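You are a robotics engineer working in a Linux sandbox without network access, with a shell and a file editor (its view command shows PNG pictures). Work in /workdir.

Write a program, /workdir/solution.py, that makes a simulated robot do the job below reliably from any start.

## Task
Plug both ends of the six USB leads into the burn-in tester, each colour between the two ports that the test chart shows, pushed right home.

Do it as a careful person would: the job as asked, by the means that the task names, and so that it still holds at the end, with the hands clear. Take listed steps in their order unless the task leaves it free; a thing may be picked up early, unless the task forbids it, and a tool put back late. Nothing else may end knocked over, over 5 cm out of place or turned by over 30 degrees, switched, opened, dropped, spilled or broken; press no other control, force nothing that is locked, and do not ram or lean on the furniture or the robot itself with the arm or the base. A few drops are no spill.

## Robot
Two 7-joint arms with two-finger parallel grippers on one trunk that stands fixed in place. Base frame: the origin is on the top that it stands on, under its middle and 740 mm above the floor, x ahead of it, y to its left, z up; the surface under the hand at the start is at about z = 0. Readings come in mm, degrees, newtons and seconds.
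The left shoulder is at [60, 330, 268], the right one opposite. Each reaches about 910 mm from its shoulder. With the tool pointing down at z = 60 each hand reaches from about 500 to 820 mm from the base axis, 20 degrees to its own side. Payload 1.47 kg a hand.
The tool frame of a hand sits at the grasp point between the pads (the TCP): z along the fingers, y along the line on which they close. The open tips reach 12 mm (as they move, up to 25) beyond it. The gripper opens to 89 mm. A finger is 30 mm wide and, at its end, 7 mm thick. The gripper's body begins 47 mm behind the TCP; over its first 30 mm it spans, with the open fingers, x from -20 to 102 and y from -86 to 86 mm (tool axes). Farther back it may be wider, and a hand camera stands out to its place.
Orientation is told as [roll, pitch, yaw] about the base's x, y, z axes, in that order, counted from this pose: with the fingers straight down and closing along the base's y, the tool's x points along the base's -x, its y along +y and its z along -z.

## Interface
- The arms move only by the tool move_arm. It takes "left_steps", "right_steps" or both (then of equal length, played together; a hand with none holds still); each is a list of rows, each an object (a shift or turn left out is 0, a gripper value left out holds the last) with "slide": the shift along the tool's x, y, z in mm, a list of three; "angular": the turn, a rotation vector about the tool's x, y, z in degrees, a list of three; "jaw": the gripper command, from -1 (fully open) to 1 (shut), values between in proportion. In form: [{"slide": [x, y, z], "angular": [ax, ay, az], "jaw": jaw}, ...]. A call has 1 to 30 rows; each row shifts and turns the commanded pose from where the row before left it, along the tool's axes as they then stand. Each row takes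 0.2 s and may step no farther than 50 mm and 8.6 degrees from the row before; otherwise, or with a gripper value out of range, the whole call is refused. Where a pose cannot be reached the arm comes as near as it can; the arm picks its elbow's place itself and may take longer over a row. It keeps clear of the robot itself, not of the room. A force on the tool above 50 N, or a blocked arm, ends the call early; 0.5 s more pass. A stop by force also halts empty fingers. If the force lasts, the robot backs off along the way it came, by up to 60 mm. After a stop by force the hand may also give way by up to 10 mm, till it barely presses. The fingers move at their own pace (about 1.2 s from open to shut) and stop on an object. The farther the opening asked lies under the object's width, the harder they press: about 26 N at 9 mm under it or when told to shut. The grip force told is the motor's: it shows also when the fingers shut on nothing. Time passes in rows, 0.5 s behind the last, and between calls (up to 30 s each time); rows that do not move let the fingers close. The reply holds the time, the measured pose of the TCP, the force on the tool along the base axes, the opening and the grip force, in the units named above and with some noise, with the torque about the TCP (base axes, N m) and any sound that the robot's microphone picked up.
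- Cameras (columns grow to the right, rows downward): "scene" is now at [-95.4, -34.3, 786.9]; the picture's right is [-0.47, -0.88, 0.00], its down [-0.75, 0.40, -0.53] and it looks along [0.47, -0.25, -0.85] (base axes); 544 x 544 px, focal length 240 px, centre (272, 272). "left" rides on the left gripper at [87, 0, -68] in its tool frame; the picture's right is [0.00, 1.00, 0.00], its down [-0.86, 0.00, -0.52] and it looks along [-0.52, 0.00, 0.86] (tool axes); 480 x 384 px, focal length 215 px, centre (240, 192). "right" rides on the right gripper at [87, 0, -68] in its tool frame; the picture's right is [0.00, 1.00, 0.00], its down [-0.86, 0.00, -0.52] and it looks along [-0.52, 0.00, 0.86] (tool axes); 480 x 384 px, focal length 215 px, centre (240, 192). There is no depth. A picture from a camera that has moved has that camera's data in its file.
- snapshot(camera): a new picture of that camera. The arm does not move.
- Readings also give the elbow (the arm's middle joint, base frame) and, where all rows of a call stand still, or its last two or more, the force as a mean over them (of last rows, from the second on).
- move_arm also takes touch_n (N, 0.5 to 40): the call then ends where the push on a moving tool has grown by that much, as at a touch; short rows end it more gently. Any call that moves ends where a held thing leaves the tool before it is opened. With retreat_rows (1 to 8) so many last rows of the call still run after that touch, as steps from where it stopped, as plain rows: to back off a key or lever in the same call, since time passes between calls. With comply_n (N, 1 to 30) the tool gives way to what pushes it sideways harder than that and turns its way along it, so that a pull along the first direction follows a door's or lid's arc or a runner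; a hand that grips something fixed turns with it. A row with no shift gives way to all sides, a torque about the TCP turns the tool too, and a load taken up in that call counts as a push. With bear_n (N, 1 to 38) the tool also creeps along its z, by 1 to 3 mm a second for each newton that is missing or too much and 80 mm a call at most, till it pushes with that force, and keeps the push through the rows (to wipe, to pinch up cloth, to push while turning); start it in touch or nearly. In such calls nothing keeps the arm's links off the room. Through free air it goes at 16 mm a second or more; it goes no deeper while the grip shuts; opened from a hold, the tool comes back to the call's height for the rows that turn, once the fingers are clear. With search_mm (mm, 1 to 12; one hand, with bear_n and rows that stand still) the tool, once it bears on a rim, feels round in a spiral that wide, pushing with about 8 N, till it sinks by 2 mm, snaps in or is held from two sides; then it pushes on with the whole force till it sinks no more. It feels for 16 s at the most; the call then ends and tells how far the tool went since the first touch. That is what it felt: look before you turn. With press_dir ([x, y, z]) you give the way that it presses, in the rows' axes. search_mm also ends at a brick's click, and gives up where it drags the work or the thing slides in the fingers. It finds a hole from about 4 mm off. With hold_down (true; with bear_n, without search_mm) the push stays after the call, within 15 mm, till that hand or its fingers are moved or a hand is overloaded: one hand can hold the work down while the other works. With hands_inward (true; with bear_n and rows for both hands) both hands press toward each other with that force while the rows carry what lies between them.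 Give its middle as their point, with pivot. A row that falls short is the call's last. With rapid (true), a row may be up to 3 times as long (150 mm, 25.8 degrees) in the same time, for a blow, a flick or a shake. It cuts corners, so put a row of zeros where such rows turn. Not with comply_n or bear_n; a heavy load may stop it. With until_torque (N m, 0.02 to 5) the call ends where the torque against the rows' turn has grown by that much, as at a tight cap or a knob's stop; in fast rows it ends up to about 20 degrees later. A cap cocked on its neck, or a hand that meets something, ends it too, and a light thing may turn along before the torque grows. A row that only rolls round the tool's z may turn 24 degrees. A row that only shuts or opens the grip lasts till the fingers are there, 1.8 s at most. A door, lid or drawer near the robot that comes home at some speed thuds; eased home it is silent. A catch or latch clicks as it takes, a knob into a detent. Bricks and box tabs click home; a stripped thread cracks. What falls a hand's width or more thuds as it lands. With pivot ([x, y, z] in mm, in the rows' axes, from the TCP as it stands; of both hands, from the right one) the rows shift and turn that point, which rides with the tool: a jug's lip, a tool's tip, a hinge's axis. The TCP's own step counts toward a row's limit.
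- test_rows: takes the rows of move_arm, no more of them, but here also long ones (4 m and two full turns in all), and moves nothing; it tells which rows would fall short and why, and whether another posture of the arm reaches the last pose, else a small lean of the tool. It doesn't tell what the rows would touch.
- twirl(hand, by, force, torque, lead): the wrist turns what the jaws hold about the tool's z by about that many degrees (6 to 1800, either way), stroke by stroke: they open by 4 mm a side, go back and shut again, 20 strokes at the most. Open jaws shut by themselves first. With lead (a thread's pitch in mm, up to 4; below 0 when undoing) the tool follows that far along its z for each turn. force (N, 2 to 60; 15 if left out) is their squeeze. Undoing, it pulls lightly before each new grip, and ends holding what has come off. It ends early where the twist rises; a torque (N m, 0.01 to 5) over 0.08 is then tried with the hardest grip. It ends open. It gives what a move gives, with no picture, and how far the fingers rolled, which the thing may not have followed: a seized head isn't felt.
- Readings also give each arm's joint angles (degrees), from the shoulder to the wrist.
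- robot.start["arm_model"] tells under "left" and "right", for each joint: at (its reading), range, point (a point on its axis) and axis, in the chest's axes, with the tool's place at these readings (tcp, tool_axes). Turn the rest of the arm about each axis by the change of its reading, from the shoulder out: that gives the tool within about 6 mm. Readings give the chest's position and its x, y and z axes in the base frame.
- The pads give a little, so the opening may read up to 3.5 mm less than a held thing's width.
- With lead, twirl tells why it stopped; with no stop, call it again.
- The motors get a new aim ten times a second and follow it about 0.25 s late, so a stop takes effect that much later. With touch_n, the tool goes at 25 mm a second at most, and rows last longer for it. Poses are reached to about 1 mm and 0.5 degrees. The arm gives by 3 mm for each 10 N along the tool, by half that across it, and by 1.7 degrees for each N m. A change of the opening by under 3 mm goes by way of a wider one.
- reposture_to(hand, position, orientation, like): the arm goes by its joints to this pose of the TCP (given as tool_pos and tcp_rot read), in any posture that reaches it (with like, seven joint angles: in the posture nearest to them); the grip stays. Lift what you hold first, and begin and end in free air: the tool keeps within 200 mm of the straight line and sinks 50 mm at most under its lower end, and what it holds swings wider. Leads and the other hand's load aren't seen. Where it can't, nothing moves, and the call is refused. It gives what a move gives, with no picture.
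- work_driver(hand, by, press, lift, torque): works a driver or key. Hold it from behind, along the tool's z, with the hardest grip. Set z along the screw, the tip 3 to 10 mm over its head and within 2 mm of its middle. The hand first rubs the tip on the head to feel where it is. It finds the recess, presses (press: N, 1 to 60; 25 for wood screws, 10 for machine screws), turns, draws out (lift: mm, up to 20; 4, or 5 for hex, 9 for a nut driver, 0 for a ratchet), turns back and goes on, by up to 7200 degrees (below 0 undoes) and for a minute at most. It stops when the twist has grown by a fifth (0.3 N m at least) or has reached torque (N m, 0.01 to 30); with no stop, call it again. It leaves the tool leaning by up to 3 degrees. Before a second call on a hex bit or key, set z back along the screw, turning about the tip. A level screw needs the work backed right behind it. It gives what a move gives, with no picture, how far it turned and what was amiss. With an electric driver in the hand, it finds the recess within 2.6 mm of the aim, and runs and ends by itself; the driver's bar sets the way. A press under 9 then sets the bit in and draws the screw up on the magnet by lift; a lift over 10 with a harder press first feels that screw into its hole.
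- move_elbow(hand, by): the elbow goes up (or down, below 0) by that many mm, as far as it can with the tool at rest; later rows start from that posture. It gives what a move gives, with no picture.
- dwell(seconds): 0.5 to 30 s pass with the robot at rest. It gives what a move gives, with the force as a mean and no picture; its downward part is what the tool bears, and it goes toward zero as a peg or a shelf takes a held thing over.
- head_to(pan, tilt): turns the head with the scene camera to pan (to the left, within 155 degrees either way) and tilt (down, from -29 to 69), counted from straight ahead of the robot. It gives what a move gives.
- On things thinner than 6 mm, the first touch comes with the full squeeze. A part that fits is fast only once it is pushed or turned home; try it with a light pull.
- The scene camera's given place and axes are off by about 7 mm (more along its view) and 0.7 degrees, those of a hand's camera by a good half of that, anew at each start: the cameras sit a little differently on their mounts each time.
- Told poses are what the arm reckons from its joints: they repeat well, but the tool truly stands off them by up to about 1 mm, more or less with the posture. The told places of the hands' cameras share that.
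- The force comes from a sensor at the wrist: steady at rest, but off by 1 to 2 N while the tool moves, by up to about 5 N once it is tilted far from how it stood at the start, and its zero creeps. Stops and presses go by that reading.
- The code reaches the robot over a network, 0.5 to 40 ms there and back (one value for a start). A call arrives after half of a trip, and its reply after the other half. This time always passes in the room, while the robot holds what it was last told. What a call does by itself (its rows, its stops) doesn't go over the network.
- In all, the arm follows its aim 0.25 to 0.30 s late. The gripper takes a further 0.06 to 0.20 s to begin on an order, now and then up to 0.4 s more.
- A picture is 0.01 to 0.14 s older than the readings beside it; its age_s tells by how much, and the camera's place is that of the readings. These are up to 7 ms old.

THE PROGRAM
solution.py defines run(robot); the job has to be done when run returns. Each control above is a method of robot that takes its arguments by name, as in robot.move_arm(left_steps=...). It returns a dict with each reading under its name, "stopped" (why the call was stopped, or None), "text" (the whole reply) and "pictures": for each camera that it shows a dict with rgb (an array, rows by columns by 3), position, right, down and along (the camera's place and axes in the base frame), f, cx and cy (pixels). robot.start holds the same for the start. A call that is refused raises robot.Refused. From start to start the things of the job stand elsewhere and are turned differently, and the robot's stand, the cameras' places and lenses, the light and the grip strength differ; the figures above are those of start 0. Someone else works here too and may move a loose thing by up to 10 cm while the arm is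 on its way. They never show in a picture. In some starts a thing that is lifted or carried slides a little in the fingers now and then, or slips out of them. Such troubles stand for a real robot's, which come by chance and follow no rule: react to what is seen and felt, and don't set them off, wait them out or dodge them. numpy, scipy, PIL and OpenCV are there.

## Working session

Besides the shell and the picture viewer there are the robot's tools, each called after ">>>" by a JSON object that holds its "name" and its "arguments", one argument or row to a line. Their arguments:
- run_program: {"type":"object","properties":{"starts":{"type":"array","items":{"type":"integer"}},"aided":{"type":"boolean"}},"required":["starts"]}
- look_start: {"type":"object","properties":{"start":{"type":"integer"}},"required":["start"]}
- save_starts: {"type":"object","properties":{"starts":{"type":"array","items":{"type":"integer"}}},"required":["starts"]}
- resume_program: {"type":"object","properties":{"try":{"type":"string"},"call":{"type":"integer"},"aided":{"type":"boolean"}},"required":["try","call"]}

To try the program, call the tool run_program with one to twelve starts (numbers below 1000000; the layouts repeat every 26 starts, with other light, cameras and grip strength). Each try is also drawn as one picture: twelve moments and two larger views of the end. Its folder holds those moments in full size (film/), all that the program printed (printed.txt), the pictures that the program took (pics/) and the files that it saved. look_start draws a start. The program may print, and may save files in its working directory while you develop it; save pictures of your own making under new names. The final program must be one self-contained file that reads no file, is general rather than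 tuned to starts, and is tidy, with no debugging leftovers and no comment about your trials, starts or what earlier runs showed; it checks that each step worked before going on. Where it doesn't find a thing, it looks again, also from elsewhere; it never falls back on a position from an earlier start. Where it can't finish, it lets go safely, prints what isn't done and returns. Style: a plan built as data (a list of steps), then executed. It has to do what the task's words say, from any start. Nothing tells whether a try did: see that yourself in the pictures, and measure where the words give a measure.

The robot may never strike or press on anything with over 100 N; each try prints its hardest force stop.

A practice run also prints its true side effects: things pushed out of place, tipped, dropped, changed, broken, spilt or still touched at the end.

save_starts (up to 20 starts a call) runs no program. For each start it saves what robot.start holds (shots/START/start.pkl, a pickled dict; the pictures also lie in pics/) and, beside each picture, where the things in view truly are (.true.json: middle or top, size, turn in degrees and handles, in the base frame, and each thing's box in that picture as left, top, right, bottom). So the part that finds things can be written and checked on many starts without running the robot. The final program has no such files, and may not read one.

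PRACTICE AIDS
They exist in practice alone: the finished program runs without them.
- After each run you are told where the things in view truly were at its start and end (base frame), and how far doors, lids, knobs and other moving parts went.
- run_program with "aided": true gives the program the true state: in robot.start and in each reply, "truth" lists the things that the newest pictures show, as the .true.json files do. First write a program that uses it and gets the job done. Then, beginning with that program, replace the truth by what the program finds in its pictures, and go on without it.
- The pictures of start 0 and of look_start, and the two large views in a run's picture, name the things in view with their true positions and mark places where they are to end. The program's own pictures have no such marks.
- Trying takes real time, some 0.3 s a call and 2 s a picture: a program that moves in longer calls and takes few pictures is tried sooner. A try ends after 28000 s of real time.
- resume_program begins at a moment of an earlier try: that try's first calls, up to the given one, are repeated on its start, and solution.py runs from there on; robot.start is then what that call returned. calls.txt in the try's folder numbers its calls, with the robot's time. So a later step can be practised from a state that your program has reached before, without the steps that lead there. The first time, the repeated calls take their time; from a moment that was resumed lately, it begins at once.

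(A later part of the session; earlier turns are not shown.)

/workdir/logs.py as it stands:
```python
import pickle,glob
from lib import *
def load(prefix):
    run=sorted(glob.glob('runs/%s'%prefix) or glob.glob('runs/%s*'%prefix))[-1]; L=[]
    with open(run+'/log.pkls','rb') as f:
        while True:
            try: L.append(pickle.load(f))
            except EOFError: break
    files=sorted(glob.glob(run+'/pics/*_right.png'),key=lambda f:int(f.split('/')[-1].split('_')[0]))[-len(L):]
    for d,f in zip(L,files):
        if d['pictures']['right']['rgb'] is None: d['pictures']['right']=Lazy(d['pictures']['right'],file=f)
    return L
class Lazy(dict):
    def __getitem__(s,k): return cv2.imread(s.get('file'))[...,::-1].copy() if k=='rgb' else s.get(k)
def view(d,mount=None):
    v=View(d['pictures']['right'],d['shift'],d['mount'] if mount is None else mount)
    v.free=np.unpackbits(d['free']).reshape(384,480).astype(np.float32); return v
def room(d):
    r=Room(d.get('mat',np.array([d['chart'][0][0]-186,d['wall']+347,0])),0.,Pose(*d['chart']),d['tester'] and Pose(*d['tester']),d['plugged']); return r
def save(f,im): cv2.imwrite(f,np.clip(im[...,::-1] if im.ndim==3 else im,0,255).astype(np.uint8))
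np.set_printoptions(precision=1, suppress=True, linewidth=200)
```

>>> {"name": "run_program", "arguments": {
  "starts": [234,238,249,253,243,252,254,248,246,237,242,257],
  "aided": false
}}

```text
start 234: the program ran to its end; ended at 1278 s after 723 calls; force stops 0; side effects: none; picture: runs/046_start234/film.png
truly, at the start (base frame, mm): red usb lead middle [333.0, -276.0, 2.0]; red wide plug middle [476.0, -279.0, 4.0], turned -91.0 degrees; yellow usb lead middle [441.0, -594.0, 2.0]; yellow wide plug middle [578.0, -554.0, 4.0], turned -74.0 degrees; yellow slim plug middle [307.0, -633.0, 4.0], turned -74.0 degrees; green usb lead middle [303.0, -37.0, 2.0]; green wide plug middle [431.0, -99.0, 4.0], turned -116.0 degrees; green slim plug middle [177.0, 23.0, 4.0], turned -116.0 degrees; blue usb lead middle [310.0, -527.0, 2.0]; blue wide plug middle [443.0, -478.0, 4.0], turned -70.0 degrees; white usb lead middle [319.0, -139.0, 2.0]; white wide plug middle [460.0, -161.0, 4.0], turned -99.0 degrees; white slim plug middle [182.0, -117.0, 4.0], turned -99.0 degrees; black usb lead middle [309.0, -385.0, 2.0]; black wide plug middle [443.0, -339.0, 5.0], turned -71.0 degrees; small round bulb middle [515.0, -1.0, 44.0], turned -90.0 degrees
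truly, at the end (base frame, mm): red usb lead middle [368.0, -286.0, 129.0]; red wide plug middle [381.0, -243.0, 57.0], turned -99.0 degrees; red slim plug middle [322.0, -311.0, 58.0], turned -99.0 degrees; yellow usb lead middle [365.0, -233.0, 71.0]; yellow wide plug middle [375.0, -280.0, 57.0], turned -98.0 degrees; yellow slim plug middle [333.0, -236.0, 58.0], turned -96.0 degrees; green usb lead middle [355.0, -363.0, 129.0]; green wide plug middle [369.0, -318.0, 57.0], turned -97.0 degrees; green slim plug middle [310.0, -386.0, 58.0], turned -97.0 degrees; blue usb lead middle [364.0, -310.0, 128.0]; blue wide plug middle [364.0, -356.0, 57.0], turned -100.0 degrees; blue slim plug middle [327.0, -273.0, 58.0], turned -100.0 degrees; white usb lead middle [342.0, -411.0, 134.0]; white wide plug middle [358.0, -394.0, 57.0], turned -98.0 degrees; white slim plug middle [304.0, -424.0, 58.0], turned -98.0 degrees; black usb lead middle [356.0, -378.0, 128.0]

start 238: the program ran to its end; ended at 1842 s after 1071 calls; force stops 0; side effects: none; picture: runs/046_start238/film.png
truly, at the start (base frame, mm): red usb lead middle [269.0, -394.0, 2.0]; red wide plug middle [408.0, -364.0, 4.0], turned -78.0 degrees; red slim plug middle [133.0, -424.0, 4.0], turned -78.0 degrees; yellow usb lead middle [227.0, -697.0, 3.0]; yellow wide plug middle [369.0, -682.0, 4.0], turned -86.0 degrees; yellow slim plug middle [89.0, -717.0, 4.0], turned -82.0 degrees; green usb lead middle [220.0, -172.0, 2.0]; green wide plug middle [363.0, -174.0, 4.0], turned -91.0 degrees; blue usb lead middle [189.0, -693.0, 2.0]; blue wide plug middle [320.0, -746.0, 4.0], turned -108.0 degrees; blue slim plug middle [59.0, -647.0, 4.0], turned -100.0 degrees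; white usb lead middle [178.0, -242.0, 2.0]; white wide plug middle [320.0, -235.0, 4.0], turned -87.0 degrees; black usb lead middle [284.0, -563.0, 2.0]; black wide plug middle [426.0, -569.0, 4.0], turned -93.0 degrees; black slim plug middle [145.0, -557.0, 4.0], turned -93.0 degrees
truly, at the end (base frame, mm): red usb lead middle [265.0, -398.0, 131.0]; red wide plug middle [274.0, -353.0, 57.0], turned -90.0 degrees; red slim plug middle [226.0, -429.0, 58.0], turned -89.0 degrees; yellow usb lead middle [264.0, -369.0, 133.0]; yellow wide plug middle [274.0, -390.0, 57.0], turned -91.0 degrees; yellow slim plug middle [225.0, -353.0, 58.0], turned -91.0 degrees; green usb lead middle [259.0, -459.0, 131.0]; green wide plug middle [274.0, -429.0, 57.0], turned -89.0 degrees; green slim plug middle [226.0, -505.0, 58.0], turned -88.0 degrees; blue usb lead middle [265.0, -421.0, 129.0]; blue wide plug middle [274.0, -467.0, 57.0], turned -91.0 degrees; blue slim plug middle [226.0, -391.0, 58.0], turned -91.0 degrees; white usb lead middle [263.0, -527.0, 133.0]; white wide plug middle [274.0, -505.0, 57.0], turned -89.0 degrees; white slim plug middle [226.0, -543.0, 58.0], turned -88.0 degrees; black usb lead middle [268.0, -484.0, 126.0]
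red lead: bring the slim plug within reach: the arm fell short of its way 782
red lead: bring the slim plug within reach: the arm fell short of its way 834

start 249: the program ran to its end; ended at 2649 s after 1593 calls; force stops 0; side effects: lt white c is still touched; picture: runs/046_start249/film.png
truly, at the start (base frame, mm): red usb lead middle [250.0, -293.0, 2.0]; red wide plug middle [384.0, -342.0, 4.0], turned -110.0 degrees; green usb lead middle [218.0, -54.0, 2.0]; green wide plug middle [356.0, -90.0, 4.0], turned -105.0 degrees; blue usb lead middle [265.0, -572.0, 3.0]; blue wide plug middle [404.0, -596.0, 4.0], turned -102.0 degrees; white usb lead middle [252.0, -213.0, 2.0]; white wide plug middle [388.0, -253.0, 4.0], turned -105.0 degrees; white slim plug middle [118.0, -173.0, 4.0], turned -106.0 degrees; test chart middle [569.0, -349.0, 133.0], turned -89.0 degrees; small round bulb middle [415.0, -1.0, 44.0], turned -90.0 degrees; plug-in lamp holder middle [345.0, -1.0, 39.0], turned -90.0 degrees; lamp parts block middle [345.0, -1.0, 14.0], turned -90.0 degrees; heat guard middle [275.0, -1.0, 24.0], turned -90.0 degrees; heat knob middle [400.0, 83.0, 9.0], turned -90.0 degrees; plug nest middle [330.0, 83.0, 6.0], turned -95.0 degrees
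truly, at the end (base frame, mm): red usb lead middle [252.0, -337.0, 122.0]; red wide plug middle [253.0, -279.0, 57.0], turned -84.0 degrees; yellow usb lead middle [244.0, -293.0, 131.0]; green usb lead middle [266.0, -401.0, 103.0]; green wide plug middle [260.0, -355.0, 57.0], turned -85.0 degrees; white usb lead middle [343.0, -270.0, 366.0]; white wide plug middle [337.0, -263.0, 236.0], turned -61.0 degrees; white slim plug middle [296.0, -294.0, 443.0], turned -71.0 degrees; burn-in tester middle [238.0, -376.0, 25.0], turned -85.0 degrees
he commanded pose is now the measured one [274.9, -464.6, 342.4] [24, -37, -30, 124, -23, 109, -16] [-0.1, -0.2, -0.5]
white lead: take the slim plug back: the arm was stopped (stopped in row 2 (right hand): the held thing left the tool; the command 948
white lead: take the hanging wide plug: the left arm fell short of its way 1039
white lead: take the hanging wide plug: the left arm fell short of its way 1043
white lead: take the hanging wide plug: the left arm fell short of its way 1046
black lead: get the tester out of the way: the left arm fell short of its way 1106
  REPOSTURE off [ 30.  -0. -43. 100. -26. 124. -34.] [ -5.  -0.  -9. 100. -26. 124. -34.]
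  REPOSTURE off [ 30.  -0. -43. 100. -26. 124. -34.] [ -5.  -0.  -9. 100. -26. 124. -34.]
  REPOSTURE off [ 30.  -0. -43. 100. -26. 124. -34.] [ -5.   0.  -9. 100. -26. 124. -34.]
  REPOSTURE off [ 30.  -0. -43. 100. -26. 124. -34.] [ -5.  -0.  -9. 100. -26. 124. -34.]
black lead: take the slim plug back: the arm has no room for it 1313
white lead: take the hanging wide plug: the left arm fell short of its way 1448
white lead: take the hanging wide plug: the left arm fell short of its way 1452
white lead: take the hanging wide plug: the left arm fell short of its way 1455
white lead: take the hanging wide plug: the left arm fell short of its way 1525
white lead: take the hanging wide plug: the left arm fell short of its way 1529
white lead: let go of it: the left arm fell short of its way 1533
white lead: let go of it: the left arm fell short of its way 1537
white lead: let go of it: the left arm fell short of its way 1541
white lead: let go of it: the left arm fell short of its way 1545
white lead: let go of it: the left arm fell short of its way 1549
white lead: let go of it: the left arm fell short of its way 1553
white lead: let go of it: the left arm fell short of its way 1557
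white lead: let go of it: the left arm fell short of its way 1561
white lead: let go of it: the left arm fell short of its way 1565
white lead: let go of it: the left arm fell short of its way 1569
white lead: let go of it: the left arm fell short of its way 1573
white lead: let go of it: the left arm fell short of its way 1577
white lead: let go of it: the left arm fell short of its way 1581
white lead: let go of it: the left arm fell short of its way 1585
white lead: let go of it: the left arm fell short of its way 1589
Not done: the white lead is not plugged in at both ends.
Not done: the tester is not back in its place.

start 253: the program ran to its end; ended at 2222 s after 1308 calls; force stops 0; side effects: none; picture: runs/046_start253/film.png
truly, at the start (base frame, mm): red usb lead middle [319.0, -332.0, 2.0]; red wide plug middle [462.0, -333.0, 5.0], turned -90.0 degrees; red slim plug middle [180.0, -332.0, 4.0], turned -90.0 degrees; yellow usb lead middle [390.0, -614.0, 2.0]; yellow wide plug middle [532.0, -606.0, 4.0], turned -87.0 degrees; yellow slim plug middle [251.0, -621.0, 4.0], turned -87.0 degrees; green usb lead middle [272.0, -210.0, 3.0]; green wide plug middle [414.0, -207.0, 5.0], turned -90.0 degrees; blue usb lead middle [281.0, -593.0, 2.0]; blue wide plug middle [423.0, -579.0, 4.0], turned -84.0 degrees; blue slim plug middle [143.0, -606.0, 4.0], turned -84.0 degrees; white usb lead middle [318.0, -223.0, 2.0]; white wide plug middle [447.0, -161.0, 4.0], turned -65.0 degrees; white slim plug middle [192.0, -282.0, 4.0], turned -65.0 degrees; black usb lead middle [345.0, -448.0, 2.0]; black wide plug middle [488.0, -445.0, 4.0], turned -89.0 degrees
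truly, at the end (base frame, mm): red usb lead middle [374.0, -357.0, 134.0]; red wide plug middle [396.0, -319.0, 57.0], turned -96.0 degrees; red slim plug middle [339.0, -389.0, 58.0], turned -95.0 degrees; yellow usb lead middle [374.0, -349.0, 134.0]; yellow wide plug middle [392.0, -356.0, 57.0], turned -96.0 degrees; yellow slim plug middle [348.0, -313.0, 58.0], turned -98.0 degrees; green usb lead middle [381.0, -454.0, 90.0]; green wide plug middle [387.0, -394.0, 57.0], turned -96.0 degrees; green slim plug middle [331.0, -464.0, 58.0], turned -96.0 degrees; blue usb lead middle [378.0, -390.0, 130.0]; blue wide plug middle [383.0, -432.0, 57.0], turned -98.0 degrees; blue slim plug middle [344.0, -351.0, 58.0], turned -98.0 degrees; white usb lead middle [298.0, -269.0, 16.0]; white wide plug middle [255.0, -306.0, 9.0], turned 79.0 degrees; white slim plug middle [269.0, -227.0, 7.0], turned 157.0 degrees; black usb lead middle [374.0, -450.0, 127.0]
white lead: pick it up: the arm has no room for it 259
white lead: pick it up: the arm has no room for it 303
white lead: push the slim plug home: the slim plug does not go in 931
white lead: take the hanging wide plug: the fingers missed the wide plug 1087
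white lead: take the hanging wide plug: the fingers missed the wide plug 1104
white lead: take the hanging wide plug: the fingers missed the wide plug 1121
white lead: take the hanging wide plug: the arm has no room for it 1212
white lead: take the hanging wide plug: the hanging plug is not to be seen 1230
white lead: take the hanging wide plug: the fingers missed the wide plug 1245
Not done: the white lead is not plugged in at both ends.

start 243: the program ran to its end; ended at 1432 s after 860 calls; force stops 0; side effects: none; picture: runs/046_start243/film.png
truly, at the start (base frame, mm): red usb lead middle [302.0, -106.0, 2.0]; red wide plug middle [442.0, -80.0, 4.0], turned -80.0 degrees; yellow usb lead middle [278.0, -405.0, 4.0]; yellow wide plug middle [408.0, -347.0, 4.0], turned -69.0 degrees; green usb lead middle [294.0, 66.0, 2.0]; green wide plug middle [431.0, 103.0, 4.0], turned -75.0 degrees; green slim plug middle [159.0, 29.0, 4.0], turned -75.0 degrees; blue usb lead middle [311.0, -402.0, 2.0]; blue wide plug middle [451.0, -424.0, 4.0], turned -93.0 degrees; white usb lead middle [463.0, 17.0, 2.0]; white wide plug middle [604.0, 37.0, 4.0], turned -82.0 degrees; white slim plug middle [325.0, -3.0, 4.0], turned -82.0 degrees; black usb lead middle [307.0, -289.0, 2.0]; black wide plug middle [443.0, -248.0, 4.0], turned -73.0 degrees; small round bulb middle [465.0, 199.0, 44.0], turned -90.0 degrees; plug-in lamp holder middle [395.0, 199.0, 39.0], turned -90.0 degrees
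truly, at the end (base frame, mm): red usb lead middle [304.0, -123.0, 129.0]; red wide plug middle [315.0, -74.0, 57.0], turned -94.0 degrees; red slim plug middle [261.0, -146.0, 58.0], turned -93.0 degrees; yellow usb lead middle [305.0, -88.0, 132.0]; yellow wide plug middle [312.0, -112.0, 57.0], turned -95.0 degrees; yellow slim plug middle [266.0, -71.0, 58.0], turned -95.0 degrees; green usb lead middle [299.0, -181.0, 128.0]; green wide plug middle [309.0, -149.0, 57.0], turned -93.0 degrees; green slim plug middle [256.0, -222.0, 58.0], turned -92.0 degrees; blue usb lead middle [303.0, -150.0, 130.0]; blue wide plug middle [307.0, -188.0, 57.0], turned -93.0 degrees; blue slim plug middle [264.0, -108.0, 58.0], turned -96.0 degrees; white usb lead middle [313.0, -251.0, 107.0]; white wide plug middle [304.0, -225.0, 57.0], turned -94.0 degrees; white slim plug middle [254.0, -260.0, 58.0], turned -92.0 degrees; black usb lead middle [277.0, -225.0, 78.0]
  REPOSTURE off [-14. -44.   3. 160.   7. -26. -94.] [-46. -45.  11. 156. -44. -33. -42.]
  REPOSTURE off [-24. -57.  20. 117.  34.  90. 151.] [  4. -50.  12. 119.  16.  80. 168.]
  REPOSTURE off [-21.   2.  55.  94.   7. 124.  13.] [  7.   1.  26.  94.   7. 124.  12.]

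start 252: the program ran to its end; ended at 1463 s after 837 calls; force stops 0; side effects: none; picture: runs/046_start252/film.png
truly, at the start (base frame, mm): red usb lead middle [254.0, -179.0, 2.0]; red wide plug middle [391.0, -139.0, 4.0], turned -74.0 degrees; red slim plug middle [120.0, -219.0, 4.0], turned -74.0 degrees; yellow wide plug middle [381.0, -486.0, 4.0], turned -108.0 degrees; green usb lead middle [264.0, -10.0, 2.0]; green wide plug middle [398.0, -56.0, 4.0], turned -109.0 degrees; green slim plug middle [132.0, 35.0, 4.0], turned -109.0 degrees; blue usb lead middle [268.0, -568.0, 2.0]; blue wide plug middle [407.0, -598.0, 4.0], turned -102.0 degrees; white usb lead middle [243.0, -97.0, 2.0]; white wide plug middle [386.0, -93.0, 4.0], turned -88.0 degrees; white slim plug middle [104.0, -102.0, 4.0], turned -88.0 degrees; black usb lead middle [328.0, -373.0, 2.0]; black wide plug middle [470.0, -382.0, 4.0], turned -94.0 degrees; test chart middle [615.0, -311.0, 133.0], turned -90.0 degrees; small round bulb middle [465.0, 49.0, 44.0], turned -90.0 degrees
truly, at the end (base frame, mm): red usb lead middle [327.0, -260.0, 127.0]; red wide plug middle [322.0, -216.0, 57.0], turned -80.0 degrees; red slim plug middle [288.0, -300.0, 58.0], turned -78.0 degrees; yellow usb lead middle [316.0, -233.0, 133.0]; yellow wide plug middle [329.0, -254.0, 57.0], turned -81.0 degrees; yellow slim plug middle [275.0, -225.0, 58.0], turned -81.0 degrees; green usb lead middle [342.0, -337.0, 126.0]; green wide plug middle [336.0, -291.0, 57.0], turned -79.0 degrees; green slim plug middle [302.0, -375.0, 58.0], turned -78.0 degrees; blue usb lead middle [326.0, -287.0, 130.0]; blue wide plug middle [343.0, -328.0, 57.0], turned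 -81.0 degrees; blue slim plug middle [281.0, -262.0, 58.0], turned -81.0 degrees; white usb lead middle [339.0, -387.0, 134.0]; white wide plug middle [349.0, -366.0, 57.0], turned -81.0 degrees; white slim plug middle [308.0, -412.0, 58.0], turned -78.0 degrees; black usb lead middle [343.0, -364.0, 129.0]
  REPOSTURE off [ 34.  -1. -20.  92.  -5. 118.  -2.] [  7.  -1.   6.  92.  -5. 118.  -3.]

start 254: the program ran to its end; ended at 1206 s after 674 calls; force stops 0; side effects: none; picture: runs/046_start254/film.png
truly, at the start (base frame, mm): red usb lead middle [341.0, -391.0, 2.0]; red wide plug middle [477.0, -432.0, 4.0], turned -107.0 degrees; red slim plug middle [208.0, -350.0, 4.0], turned -107.0 degrees; yellow usb lead middle [313.0, -619.0, 4.0]; yellow wide plug middle [430.0, -698.0, 4.0], turned -134.0 degrees; yellow slim plug middle [184.0, -570.0, 4.0], turned -106.0 degrees; green usb lead middle [350.0, -188.0, 2.0]; green wide plug middle [492.0, -190.0, 4.0], turned -97.0 degrees; green slim plug middle [210.0, -187.0, 4.0], turned -98.0 degrees; blue usb lead middle [277.0, -725.0, 2.0]; blue wide plug middle [418.0, -749.0, 4.0], turned -100.0 degrees; blue slim plug middle [140.0, -702.0, 4.0], turned -100.0 degrees; white usb lead middle [337.0, -191.0, 4.0]; white wide plug middle [466.0, -246.0, 4.0], turned -107.0 degrees; white slim plug middle [211.0, -131.0, 4.0], turned -113.0 degrees; black usb lead middle [369.0, -644.0, 2.0]
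truly, at the end (base frame, mm): red usb lead middle [378.0, -385.0, 127.0]; red wide plug middle [388.0, -336.0, 57.0], turned -98.0 degrees; red slim plug middle [330.0, -405.0, 58.0], turned -97.0 degrees; yellow usb lead middle [376.0, -346.0, 132.0]; yellow wide plug middle [383.0, -374.0, 57.0], turned -100.0 degrees; yellow slim plug middle [340.0, -329.0, 58.0], turned -98.0 degrees; green usb lead middle [360.0, -450.0, 132.0]; green wide plug middle [377.0, -412.0, 57.0], turned -97.0 degrees; green slim plug middle [319.0, -480.0, 58.0], turned -96.0 degrees; blue usb lead middle [376.0, -403.0, 126.0]; blue wide plug middle [372.0, -449.0, 57.0], turned -99.0 degrees; blue slim plug middle [335.0, -367.0, 58.0], turned -98.0 degrees; white usb lead middle [352.0, -505.0, 134.0]; white wide plug middle [367.0, -487.0, 57.0], turned -97.0 degrees; white slim plug middle [313.0, -518.0, 58.0], turned -97.0 degrees; black usb lead middle [370.0, -467.0, 122.0]

start 248: the program ran to its end; ended at 1376 s after 803 calls; force stops 0; side effects: none; picture: runs/046_start248/film.png
truly, at the start (base frame, mm): red usb lead middle [335.0, -251.0, 2.0]; red wide plug middle [477.0, -255.0, 5.0], turned -91.0 degrees; red slim plug middle [195.0, -247.0, 4.0], turned -92.0 degrees; yellow usb lead middle [339.0, -544.0, 2.0]; yellow wide plug middle [482.0, -543.0, 4.0], turned -90.0 degrees; green usb lead middle [396.0, -72.0, 2.0]; green wide plug middle [539.0, -73.0, 4.0], turned -91.0 degrees; green slim plug middle [257.0, -70.0, 4.0], turned -91.0 degrees; blue wide plug middle [369.0, -613.0, 4.0], turned -86.0 degrees; white usb lead middle [396.0, -121.0, 2.0]; white wide plug middle [539.0, -116.0, 4.0], turned -88.0 degrees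; white slim plug middle [257.0, -126.0, 4.0], turned -88.0 degrees; black usb lead middle [333.0, -411.0, 2.0]; black wide plug middle [471.0, -447.0, 4.0], turned -105.0 degrees; black slim plug middle [198.0, -376.0, 4.0], turned -105.0 degrees; test chart middle [618.0, -366.0, 133.0], turned -90.0 degrees
truly, at the end (base frame, mm): red usb lead middle [383.0, -296.0, 125.0]; red wide plug middle [400.0, -248.0, 57.0], turned -107.0 degrees; red slim plug middle [330.0, -305.0, 58.0], turned -108.0 degrees; yellow usb lead middle [386.0, -254.0, 133.0]; yellow wide plug middle [388.0, -284.0, 57.0], turned -109.0 degrees; yellow slim plug middle [354.0, -233.0, 58.0], turned -109.0 degrees; green usb lead middle [356.0, -357.0, 131.0]; green wide plug middle [376.0, -320.0, 57.0], turned -107.0 degrees; green slim plug middle [306.0, -378.0, 58.0], turned -106.0 degrees; blue usb lead middle [377.0, -312.0, 125.0]; blue wide plug middle [364.0, -357.0, 57.0], turned -109.0 degrees; blue slim plug middle [342.0, -269.0, 58.0], turned -110.0 degrees; white usb lead middle [335.0, -408.0, 134.0]; white wide plug middle [352.0, -393.0, 57.0], turned -107.0 degrees; white slim plug middle [294.0, -414.0, 58.0], turned -107.0 degrees; black usb lead middle [346.0, -383.0, 132.0]
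  STOP 518 move_arm stopped in row 10 (right hand): the held thing left the tool; the commanded pose is now the measured one [121.2, -589.8, 36.7] [-12, -71, -84, 168, -87, 69, -25] [0.3, 1.4, -0.1]
blue lead: bring the slim plug within reach: the arm was stopped (stopped in row 10 (right hand): the held thing left the tool; th 307

start 246: the program ran to its end; ended at 1308 s after 753 calls; force stops 0; side effects: none; picture: runs/046_start246/film.png
truly, at the start (base frame, mm): red usb lead middle [323.0, -60.0, 2.0]; red wide plug middle [464.0, -39.0, 4.0], turned -83.0 degrees; yellow usb lead middle [322.0, -387.0, 3.0]; yellow wide plug middle [455.0, -425.0, 4.0], turned -92.0 degrees; green usb lead middle [354.0, 72.0, 2.0]; green wide plug middle [496.0, 70.0, 4.0], turned -90.0 degrees; blue usb lead middle [322.0, -367.0, 2.0]; blue wide plug middle [464.0, -382.0, 4.0], turned -102.0 degrees; white usb lead middle [387.0, 5.0, 2.0]; white wide plug middle [529.0, -6.0, 4.0], turned -94.0 degrees; black usb lead middle [384.0, -346.0, 4.0]; black wide plug middle [522.0, -312.0, 4.0], turned -74.0 degrees; black slim plug middle [257.0, -397.0, 4.0], turned -59.0 degrees; small round bulb middle [515.0, 149.0, 44.0], turned -90.0 degrees; plug-in lamp holder middle [445.0, 149.0, 39.0], turned -90.0 degrees; lamp parts block middle [445.0, 149.0, 14.0], turned -90.0 degrees
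truly, at the end (base frame, mm): red usb lead middle [411.0, -152.0, 131.0]; red wide plug middle [438.0, -113.0, 57.0], turned -109.0 degrees; red slim plug middle [366.0, -167.0, 58.0], turned -109.0 degrees; yellow usb lead middle [427.0, -124.0, 132.0]; yellow wide plug middle [425.0, -149.0, 57.0], turned -112.0 degrees; yellow slim plug middle [393.0, -96.0, 58.0], turned -111.0 degrees; green usb lead middle [388.0, -219.0, 131.0]; green wide plug middle [411.0, -184.0, 57.0], turned -110.0 degrees; green slim plug middle [339.0, -238.0, 58.0], turned -110.0 degrees; blue usb lead middle [401.0, -177.0, 132.0]; blue wide plug middle [398.0, -220.0, 57.0], turned -111.0 degrees; blue slim plug middle [380.0, -132.0, 58.0], turned -113.0 degrees; white usb lead middle [375.0, -271.0, 128.0]; white wide plug middle [384.0, -256.0, 57.0], turned -109.0 degrees; white slim plug middle [326.0, -274.0, 58.0], turned -110.0 degrees; black usb lead middle [374.0, -253.0, 131.0]

start 237: the program ran to its end; ended at 1375 s after 833 calls; force stops 0; side effects: none; picture: runs/046_start237/film.png
truly, at the start (base frame, mm): red usb lead middle [374.0, -229.0, 2.0]; red wide plug middle [510.0, -271.0, 5.0], turned -105.0 degrees; red slim plug middle [241.0, -194.0, 4.0], turned -98.0 degrees; yellow usb lead middle [330.0, -510.0, 2.0]; yellow wide plug middle [458.0, -574.0, 4.0], turned -117.0 degrees; yellow slim plug middle [206.0, -447.0, 4.0], turned -117.0 degrees; green usb lead middle [263.0, -88.0, 2.0]; green wide plug middle [405.0, -100.0, 4.0], turned -95.0 degrees; green slim plug middle [124.0, -76.0, 4.0], turned -95.0 degrees; blue usb lead middle [511.0, -612.0, 2.0]; blue wide plug middle [653.0, -605.0, 4.0], turned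 -87.0 degrees; blue slim plug middle [372.0, -620.0, 4.0], turned -87.0 degrees; white usb lead middle [301.0, -225.0, 4.0]; white wide plug middle [443.0, -215.0, 4.0], turned -85.0 degrees; white slim plug middle [162.0, -231.0, 4.0], turned -88.0 degrees; black usb lead middle [388.0, -490.0, 3.0]
truly, at the end (base frame, mm): red usb lead middle [421.0, -325.0, 96.0]; red wide plug middle [432.0, -273.0, 57.0], turned -93.0 degrees; red slim plug middle [379.0, -346.0, 58.0], turned -92.0 degrees; yellow usb lead middle [433.0, -288.0, 125.0]; yellow wide plug middle [429.0, -311.0, 57.0], turned -94.0 degrees; yellow slim plug middle [383.0, -271.0, 58.0], turned -94.0 degrees; green usb lead middle [425.0, -408.0, 115.0]; green wide plug middle [427.0, -349.0, 57.0], turned -92.0 degrees; green slim plug middle [374.0, -422.0, 58.0], turned -93.0 degrees; blue usb lead middle [420.0, -341.0, 92.0]; blue wide plug middle [424.0, -387.0, 57.0], turned -94.0 degrees; blue slim plug middle [381.0, -308.0, 58.0], turned -93.0 degrees; white usb lead middle [407.0, -458.0, 132.0]; white wide plug middle [422.0, -425.0, 57.0], turned -93.0 degrees; white slim plug middle [371.0, -460.0, 58.0], turned -93.0 degrees; black usb lead middle [422.0, -411.0, 122.0]
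  STOP 560 move_arm stopped in row 8 (right hand): the held thing left the tool; the commanded pose is now the measured one [225.9, -452.8, 95.1] [56, 37, -114, 156, -135, -51, 113] [0.6, 0.6, -0.3]
yellow lead: pick it up: the arm was stopped (stopped in row 8 (right hand): the held thing left the tool; the commanded pose is n 344
black lead: pick it up: the lead is caught 639

start 242: the program ran to its end; ended at 1412 s after 831 calls; force stops 0; side effects: none; picture: runs/046_start242/film.png
truly, at the start (base frame, mm): red usb lead middle [236.0, -124.0, 2.0]; red wide plug middle [379.0, -128.0, 4.0], turned -92.0 degrees; red slim plug middle [97.0, -119.0, 4.0], turned -92.0 degrees; yellow usb lead middle [231.0, -557.0, 3.0]; green usb lead middle [287.0, -29.0, 2.0]; green wide plug middle [430.0, -30.0, 4.0], turned -91.0 degrees; green slim plug middle [148.0, -27.0, 4.0], turned -91.0 degrees; blue usb lead middle [378.0, -549.0, 2.0]; blue wide plug middle [520.0, -556.0, 4.0], turned -91.0 degrees; white usb lead middle [381.0, -72.0, 2.0]; white wide plug middle [522.0, -51.0, 4.0], turned -82.0 degrees; white slim plug middle [243.0, -92.0, 4.0], turned -82.0 degrees; black usb lead middle [241.0, -385.0, 2.0]; black wide plug middle [382.0, -365.0, 5.0], turned -82.0 degrees; test chart middle [567.0, -306.0, 133.0], turned -88.0 degrees; small round bulb middle [415.0, 49.0, 44.0], turned -90.0 degrees
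truly, at the end (base frame, mm): red usb lead middle [290.0, -265.0, 79.0]; red wide plug middle [285.0, -218.0, 57.0], turned -86.0 degrees; red slim plug middle [241.0, -297.0, 58.0], turned -87.0 degrees; yellow usb lead middle [278.0, -230.0, 131.0]; yellow wide plug middle [287.0, -257.0, 57.0], turned -88.0 degrees; yellow slim plug middle [236.0, -221.0, 58.0], turned -86.0 degrees; green usb lead middle [299.0, -343.0, 109.0]; green wide plug middle [289.0, -294.0, 57.0], turned -87.0 degrees; green slim plug middle [245.0, -373.0, 58.0], turned -86.0 degrees; blue usb lead middle [281.0, -288.0, 126.0]; blue wide plug middle [291.0, -332.0, 57.0], turned -88.0 degrees; blue slim plug middle [238.0, -259.0, 58.0], turned -87.0 degrees; white usb lead middle [292.0, -404.0, 88.0]; white wide plug middle [293.0, -370.0, 57.0], turned -86.0 degrees; white slim plug middle [247.0, -411.0, 58.0], turned -86.0 degrees; black usb lead middle [286.0, -359.0, 125.0]

start 257: the program ran to its end; ended at 1039 s after 636 calls; force stops 0; side effects: none; picture: runs/046_start257/film.png
truly, at the start (base frame, mm): red usb lead middle [349.0, -143.0, 2.0]; red wide plug middle [490.0, -118.0, 4.0], turned -80.0 degrees; yellow usb lead middle [303.0, -467.0, 4.0]; yellow wide plug middle [433.0, -511.0, 4.0], turned -93.0 degrees; green usb lead middle [439.0, 1.0, 2.0]; green wide plug middle [582.0, 5.0, 4.0], turned -88.0 degrees; green slim plug middle [300.0, -3.0, 4.0], turned -88.0 degrees; blue usb lead middle [387.0, -530.0, 2.0]; blue wide plug middle [529.0, -529.0, 4.0], turned -90.0 degrees; blue slim plug middle [247.0, -531.0, 4.0], turned -90.0 degrees; white usb lead middle [361.0, -56.0, 2.0]; white wide plug middle [504.0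, -61.0, 4.0], turned -92.0 degrees; white slim plug middle [222.0, -51.0, 4.0], turned -92.0 degrees; black usb lead middle [291.0, -444.0, 2.0]; black wide plug middle [433.0, -451.0, 4.0], turned -100.0 degrees; plug-in lamp holder middle [445.0, 49.0, 39.0], turned -90.0 degrees
truly, at the end (base frame, mm): red usb lead middle [385.0, -253.0, 84.0]; red wide plug middle [380.0, -194.0, 57.0], turned -73.0 degrees; red slim plug middle [356.0, -281.0, 58.0], turned -76.0 degrees; yellow usb lead middle [375.0, -218.0, 135.0]; yellow wide plug middle [392.0, -230.0, 57.0], turned -74.0 degrees; yellow slim plug middle [334.0, -208.0, 58.0], turned -75.0 degrees; green usb lead middle [408.0, -308.0, 130.0]; green wide plug middle [403.0, -266.0, 57.0], turned -72.0 degrees; green slim plug middle [379.0, -353.0, 58.0], turned -74.0 degrees; blue usb lead middle [393.0, -262.0, 129.0]; blue wide plug middle [414.0, -303.0, 57.0], turned -74.0 degrees; blue slim plug middle [345.0, -244.0, 58.0], turned -74.0 degrees; white usb lead middle [420.0, -364.0, 134.0]; white wide plug middle [425.0, -339.0, 57.0], turned -73.0 degrees; white slim plug middle [389.0, -390.0, 58.0], turned -72.0 degrees; black usb lead middle [413.0, -320.0, 92.0]
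red lead: take the hanging wide plug: the fingers missed the wide plug 98
```

```bash
cd /workdir && ls && wc -l src/*.py
```

```text
an.py
build.sh
crop.py
dev.py
e1.py
ed.py
ends.py
exp.py
exp_carry.py
exp_cycle.py
exp_push.py
exp_search.py
final.sh
harness.py
kin.py
layouts.py
lib.py
logs.py
mkstate.py
mock.py
mont.py
pics
runs
shots
show.py
solution.py
src
st.sh
start0
state.py
surveys.py
t1.py
t_all.py
t_bias.py
t_c.py
t_cal.py
t_crop.py
t_crop2.py
t_d.py
t_dims.py
t_feas.py
t_g.py
t_gap.py
t_h.py
t_hang.py
t_home.py
t_ins.py
t_leads.py
t_like.py
t_map.py
t_mock.py
t_moved.py
t_pl.py
t_plug.py
t_pm.py
t_ride.py
t_room.py
t_s.py
t_stat.py
t_tester.py
t_track.py
tmp
trc.py
truth.py
tt.sh
why.py
   200 src/p1_base.py
   240 src/p2_kin.py
   413 src/p3_arm.py
   137 src/p4_tester.py
    63 src/p5_room.py
   198 src/p6a_leads.py
   151 src/p6b_plugs.py
   216 src/p7_survey.py
   168 src/p8a_tester.py
   104 src/p8b_drag.py
   446 src/p8c_plugging.py
   143 src/p9_plan.py
  2479 total
```

```bash
cd /workdir && export OMP_NUM_THREADS=1 OPENBLAS_NUM_THREADS=1 && cat ends.py && python ends.py 046; grep " pop" runs/046*/trace.txt | head -20
```

```text
import sys
from logs import *
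ims=[]
for run in sorted(r for a in sys.argv[1:] for r in glob.glob('runs/%s*'%a)):
    L=load(run[5:]); 
    for d in L[-3:-1]:
        v=view(d); p=Pose(*d['tester']).out((0,0,15)); r=int(140*v.f/max(v.pose.into(p)[2],60))
        im=cv2.resize(cv2.getRectSubPix(v.rgb,(2*r,2*r),tuple(v.project(p))),(330,330),interpolation=cv2.INTER_CUBIC); im=(im*210/np.percentile(im,97)).clip(0,255).astype(np.uint8)
        cv2.putText(im,run[5:],(3,14),0,.5,(255,0,255),1); ims.append(im)
cols=6
while len(ims)%cols: ims.append(ims[0]*0)
save('tmp/a.png',np.vstack([np.hstack(ims[i:i+cols]) for i in range(0,len(ims),cols)]))
runs/046_start249/trace.txt:963 1655.5 white lead: unplug it move_arm {'right_steps': 11} -> [289.8, -461.6, 103.3] [-0.5, -29.9, -174.7] q [11, -6, -31, 145, -16, 69, -15] F [-0.2, -0.2, -0.7] w 16.0 pop  
runs/046_start253/trace.txt:946 1630.2 white lead: unplug it move_arm {'right_steps': 11} -> [376.4, -551.1, 105.0] [0.0, -30.1, 173.5] q [-38, 16, 10, 118, -14, 75, -14] F [-0.1, -0.9, 0.1] w 15.8 pop  
```

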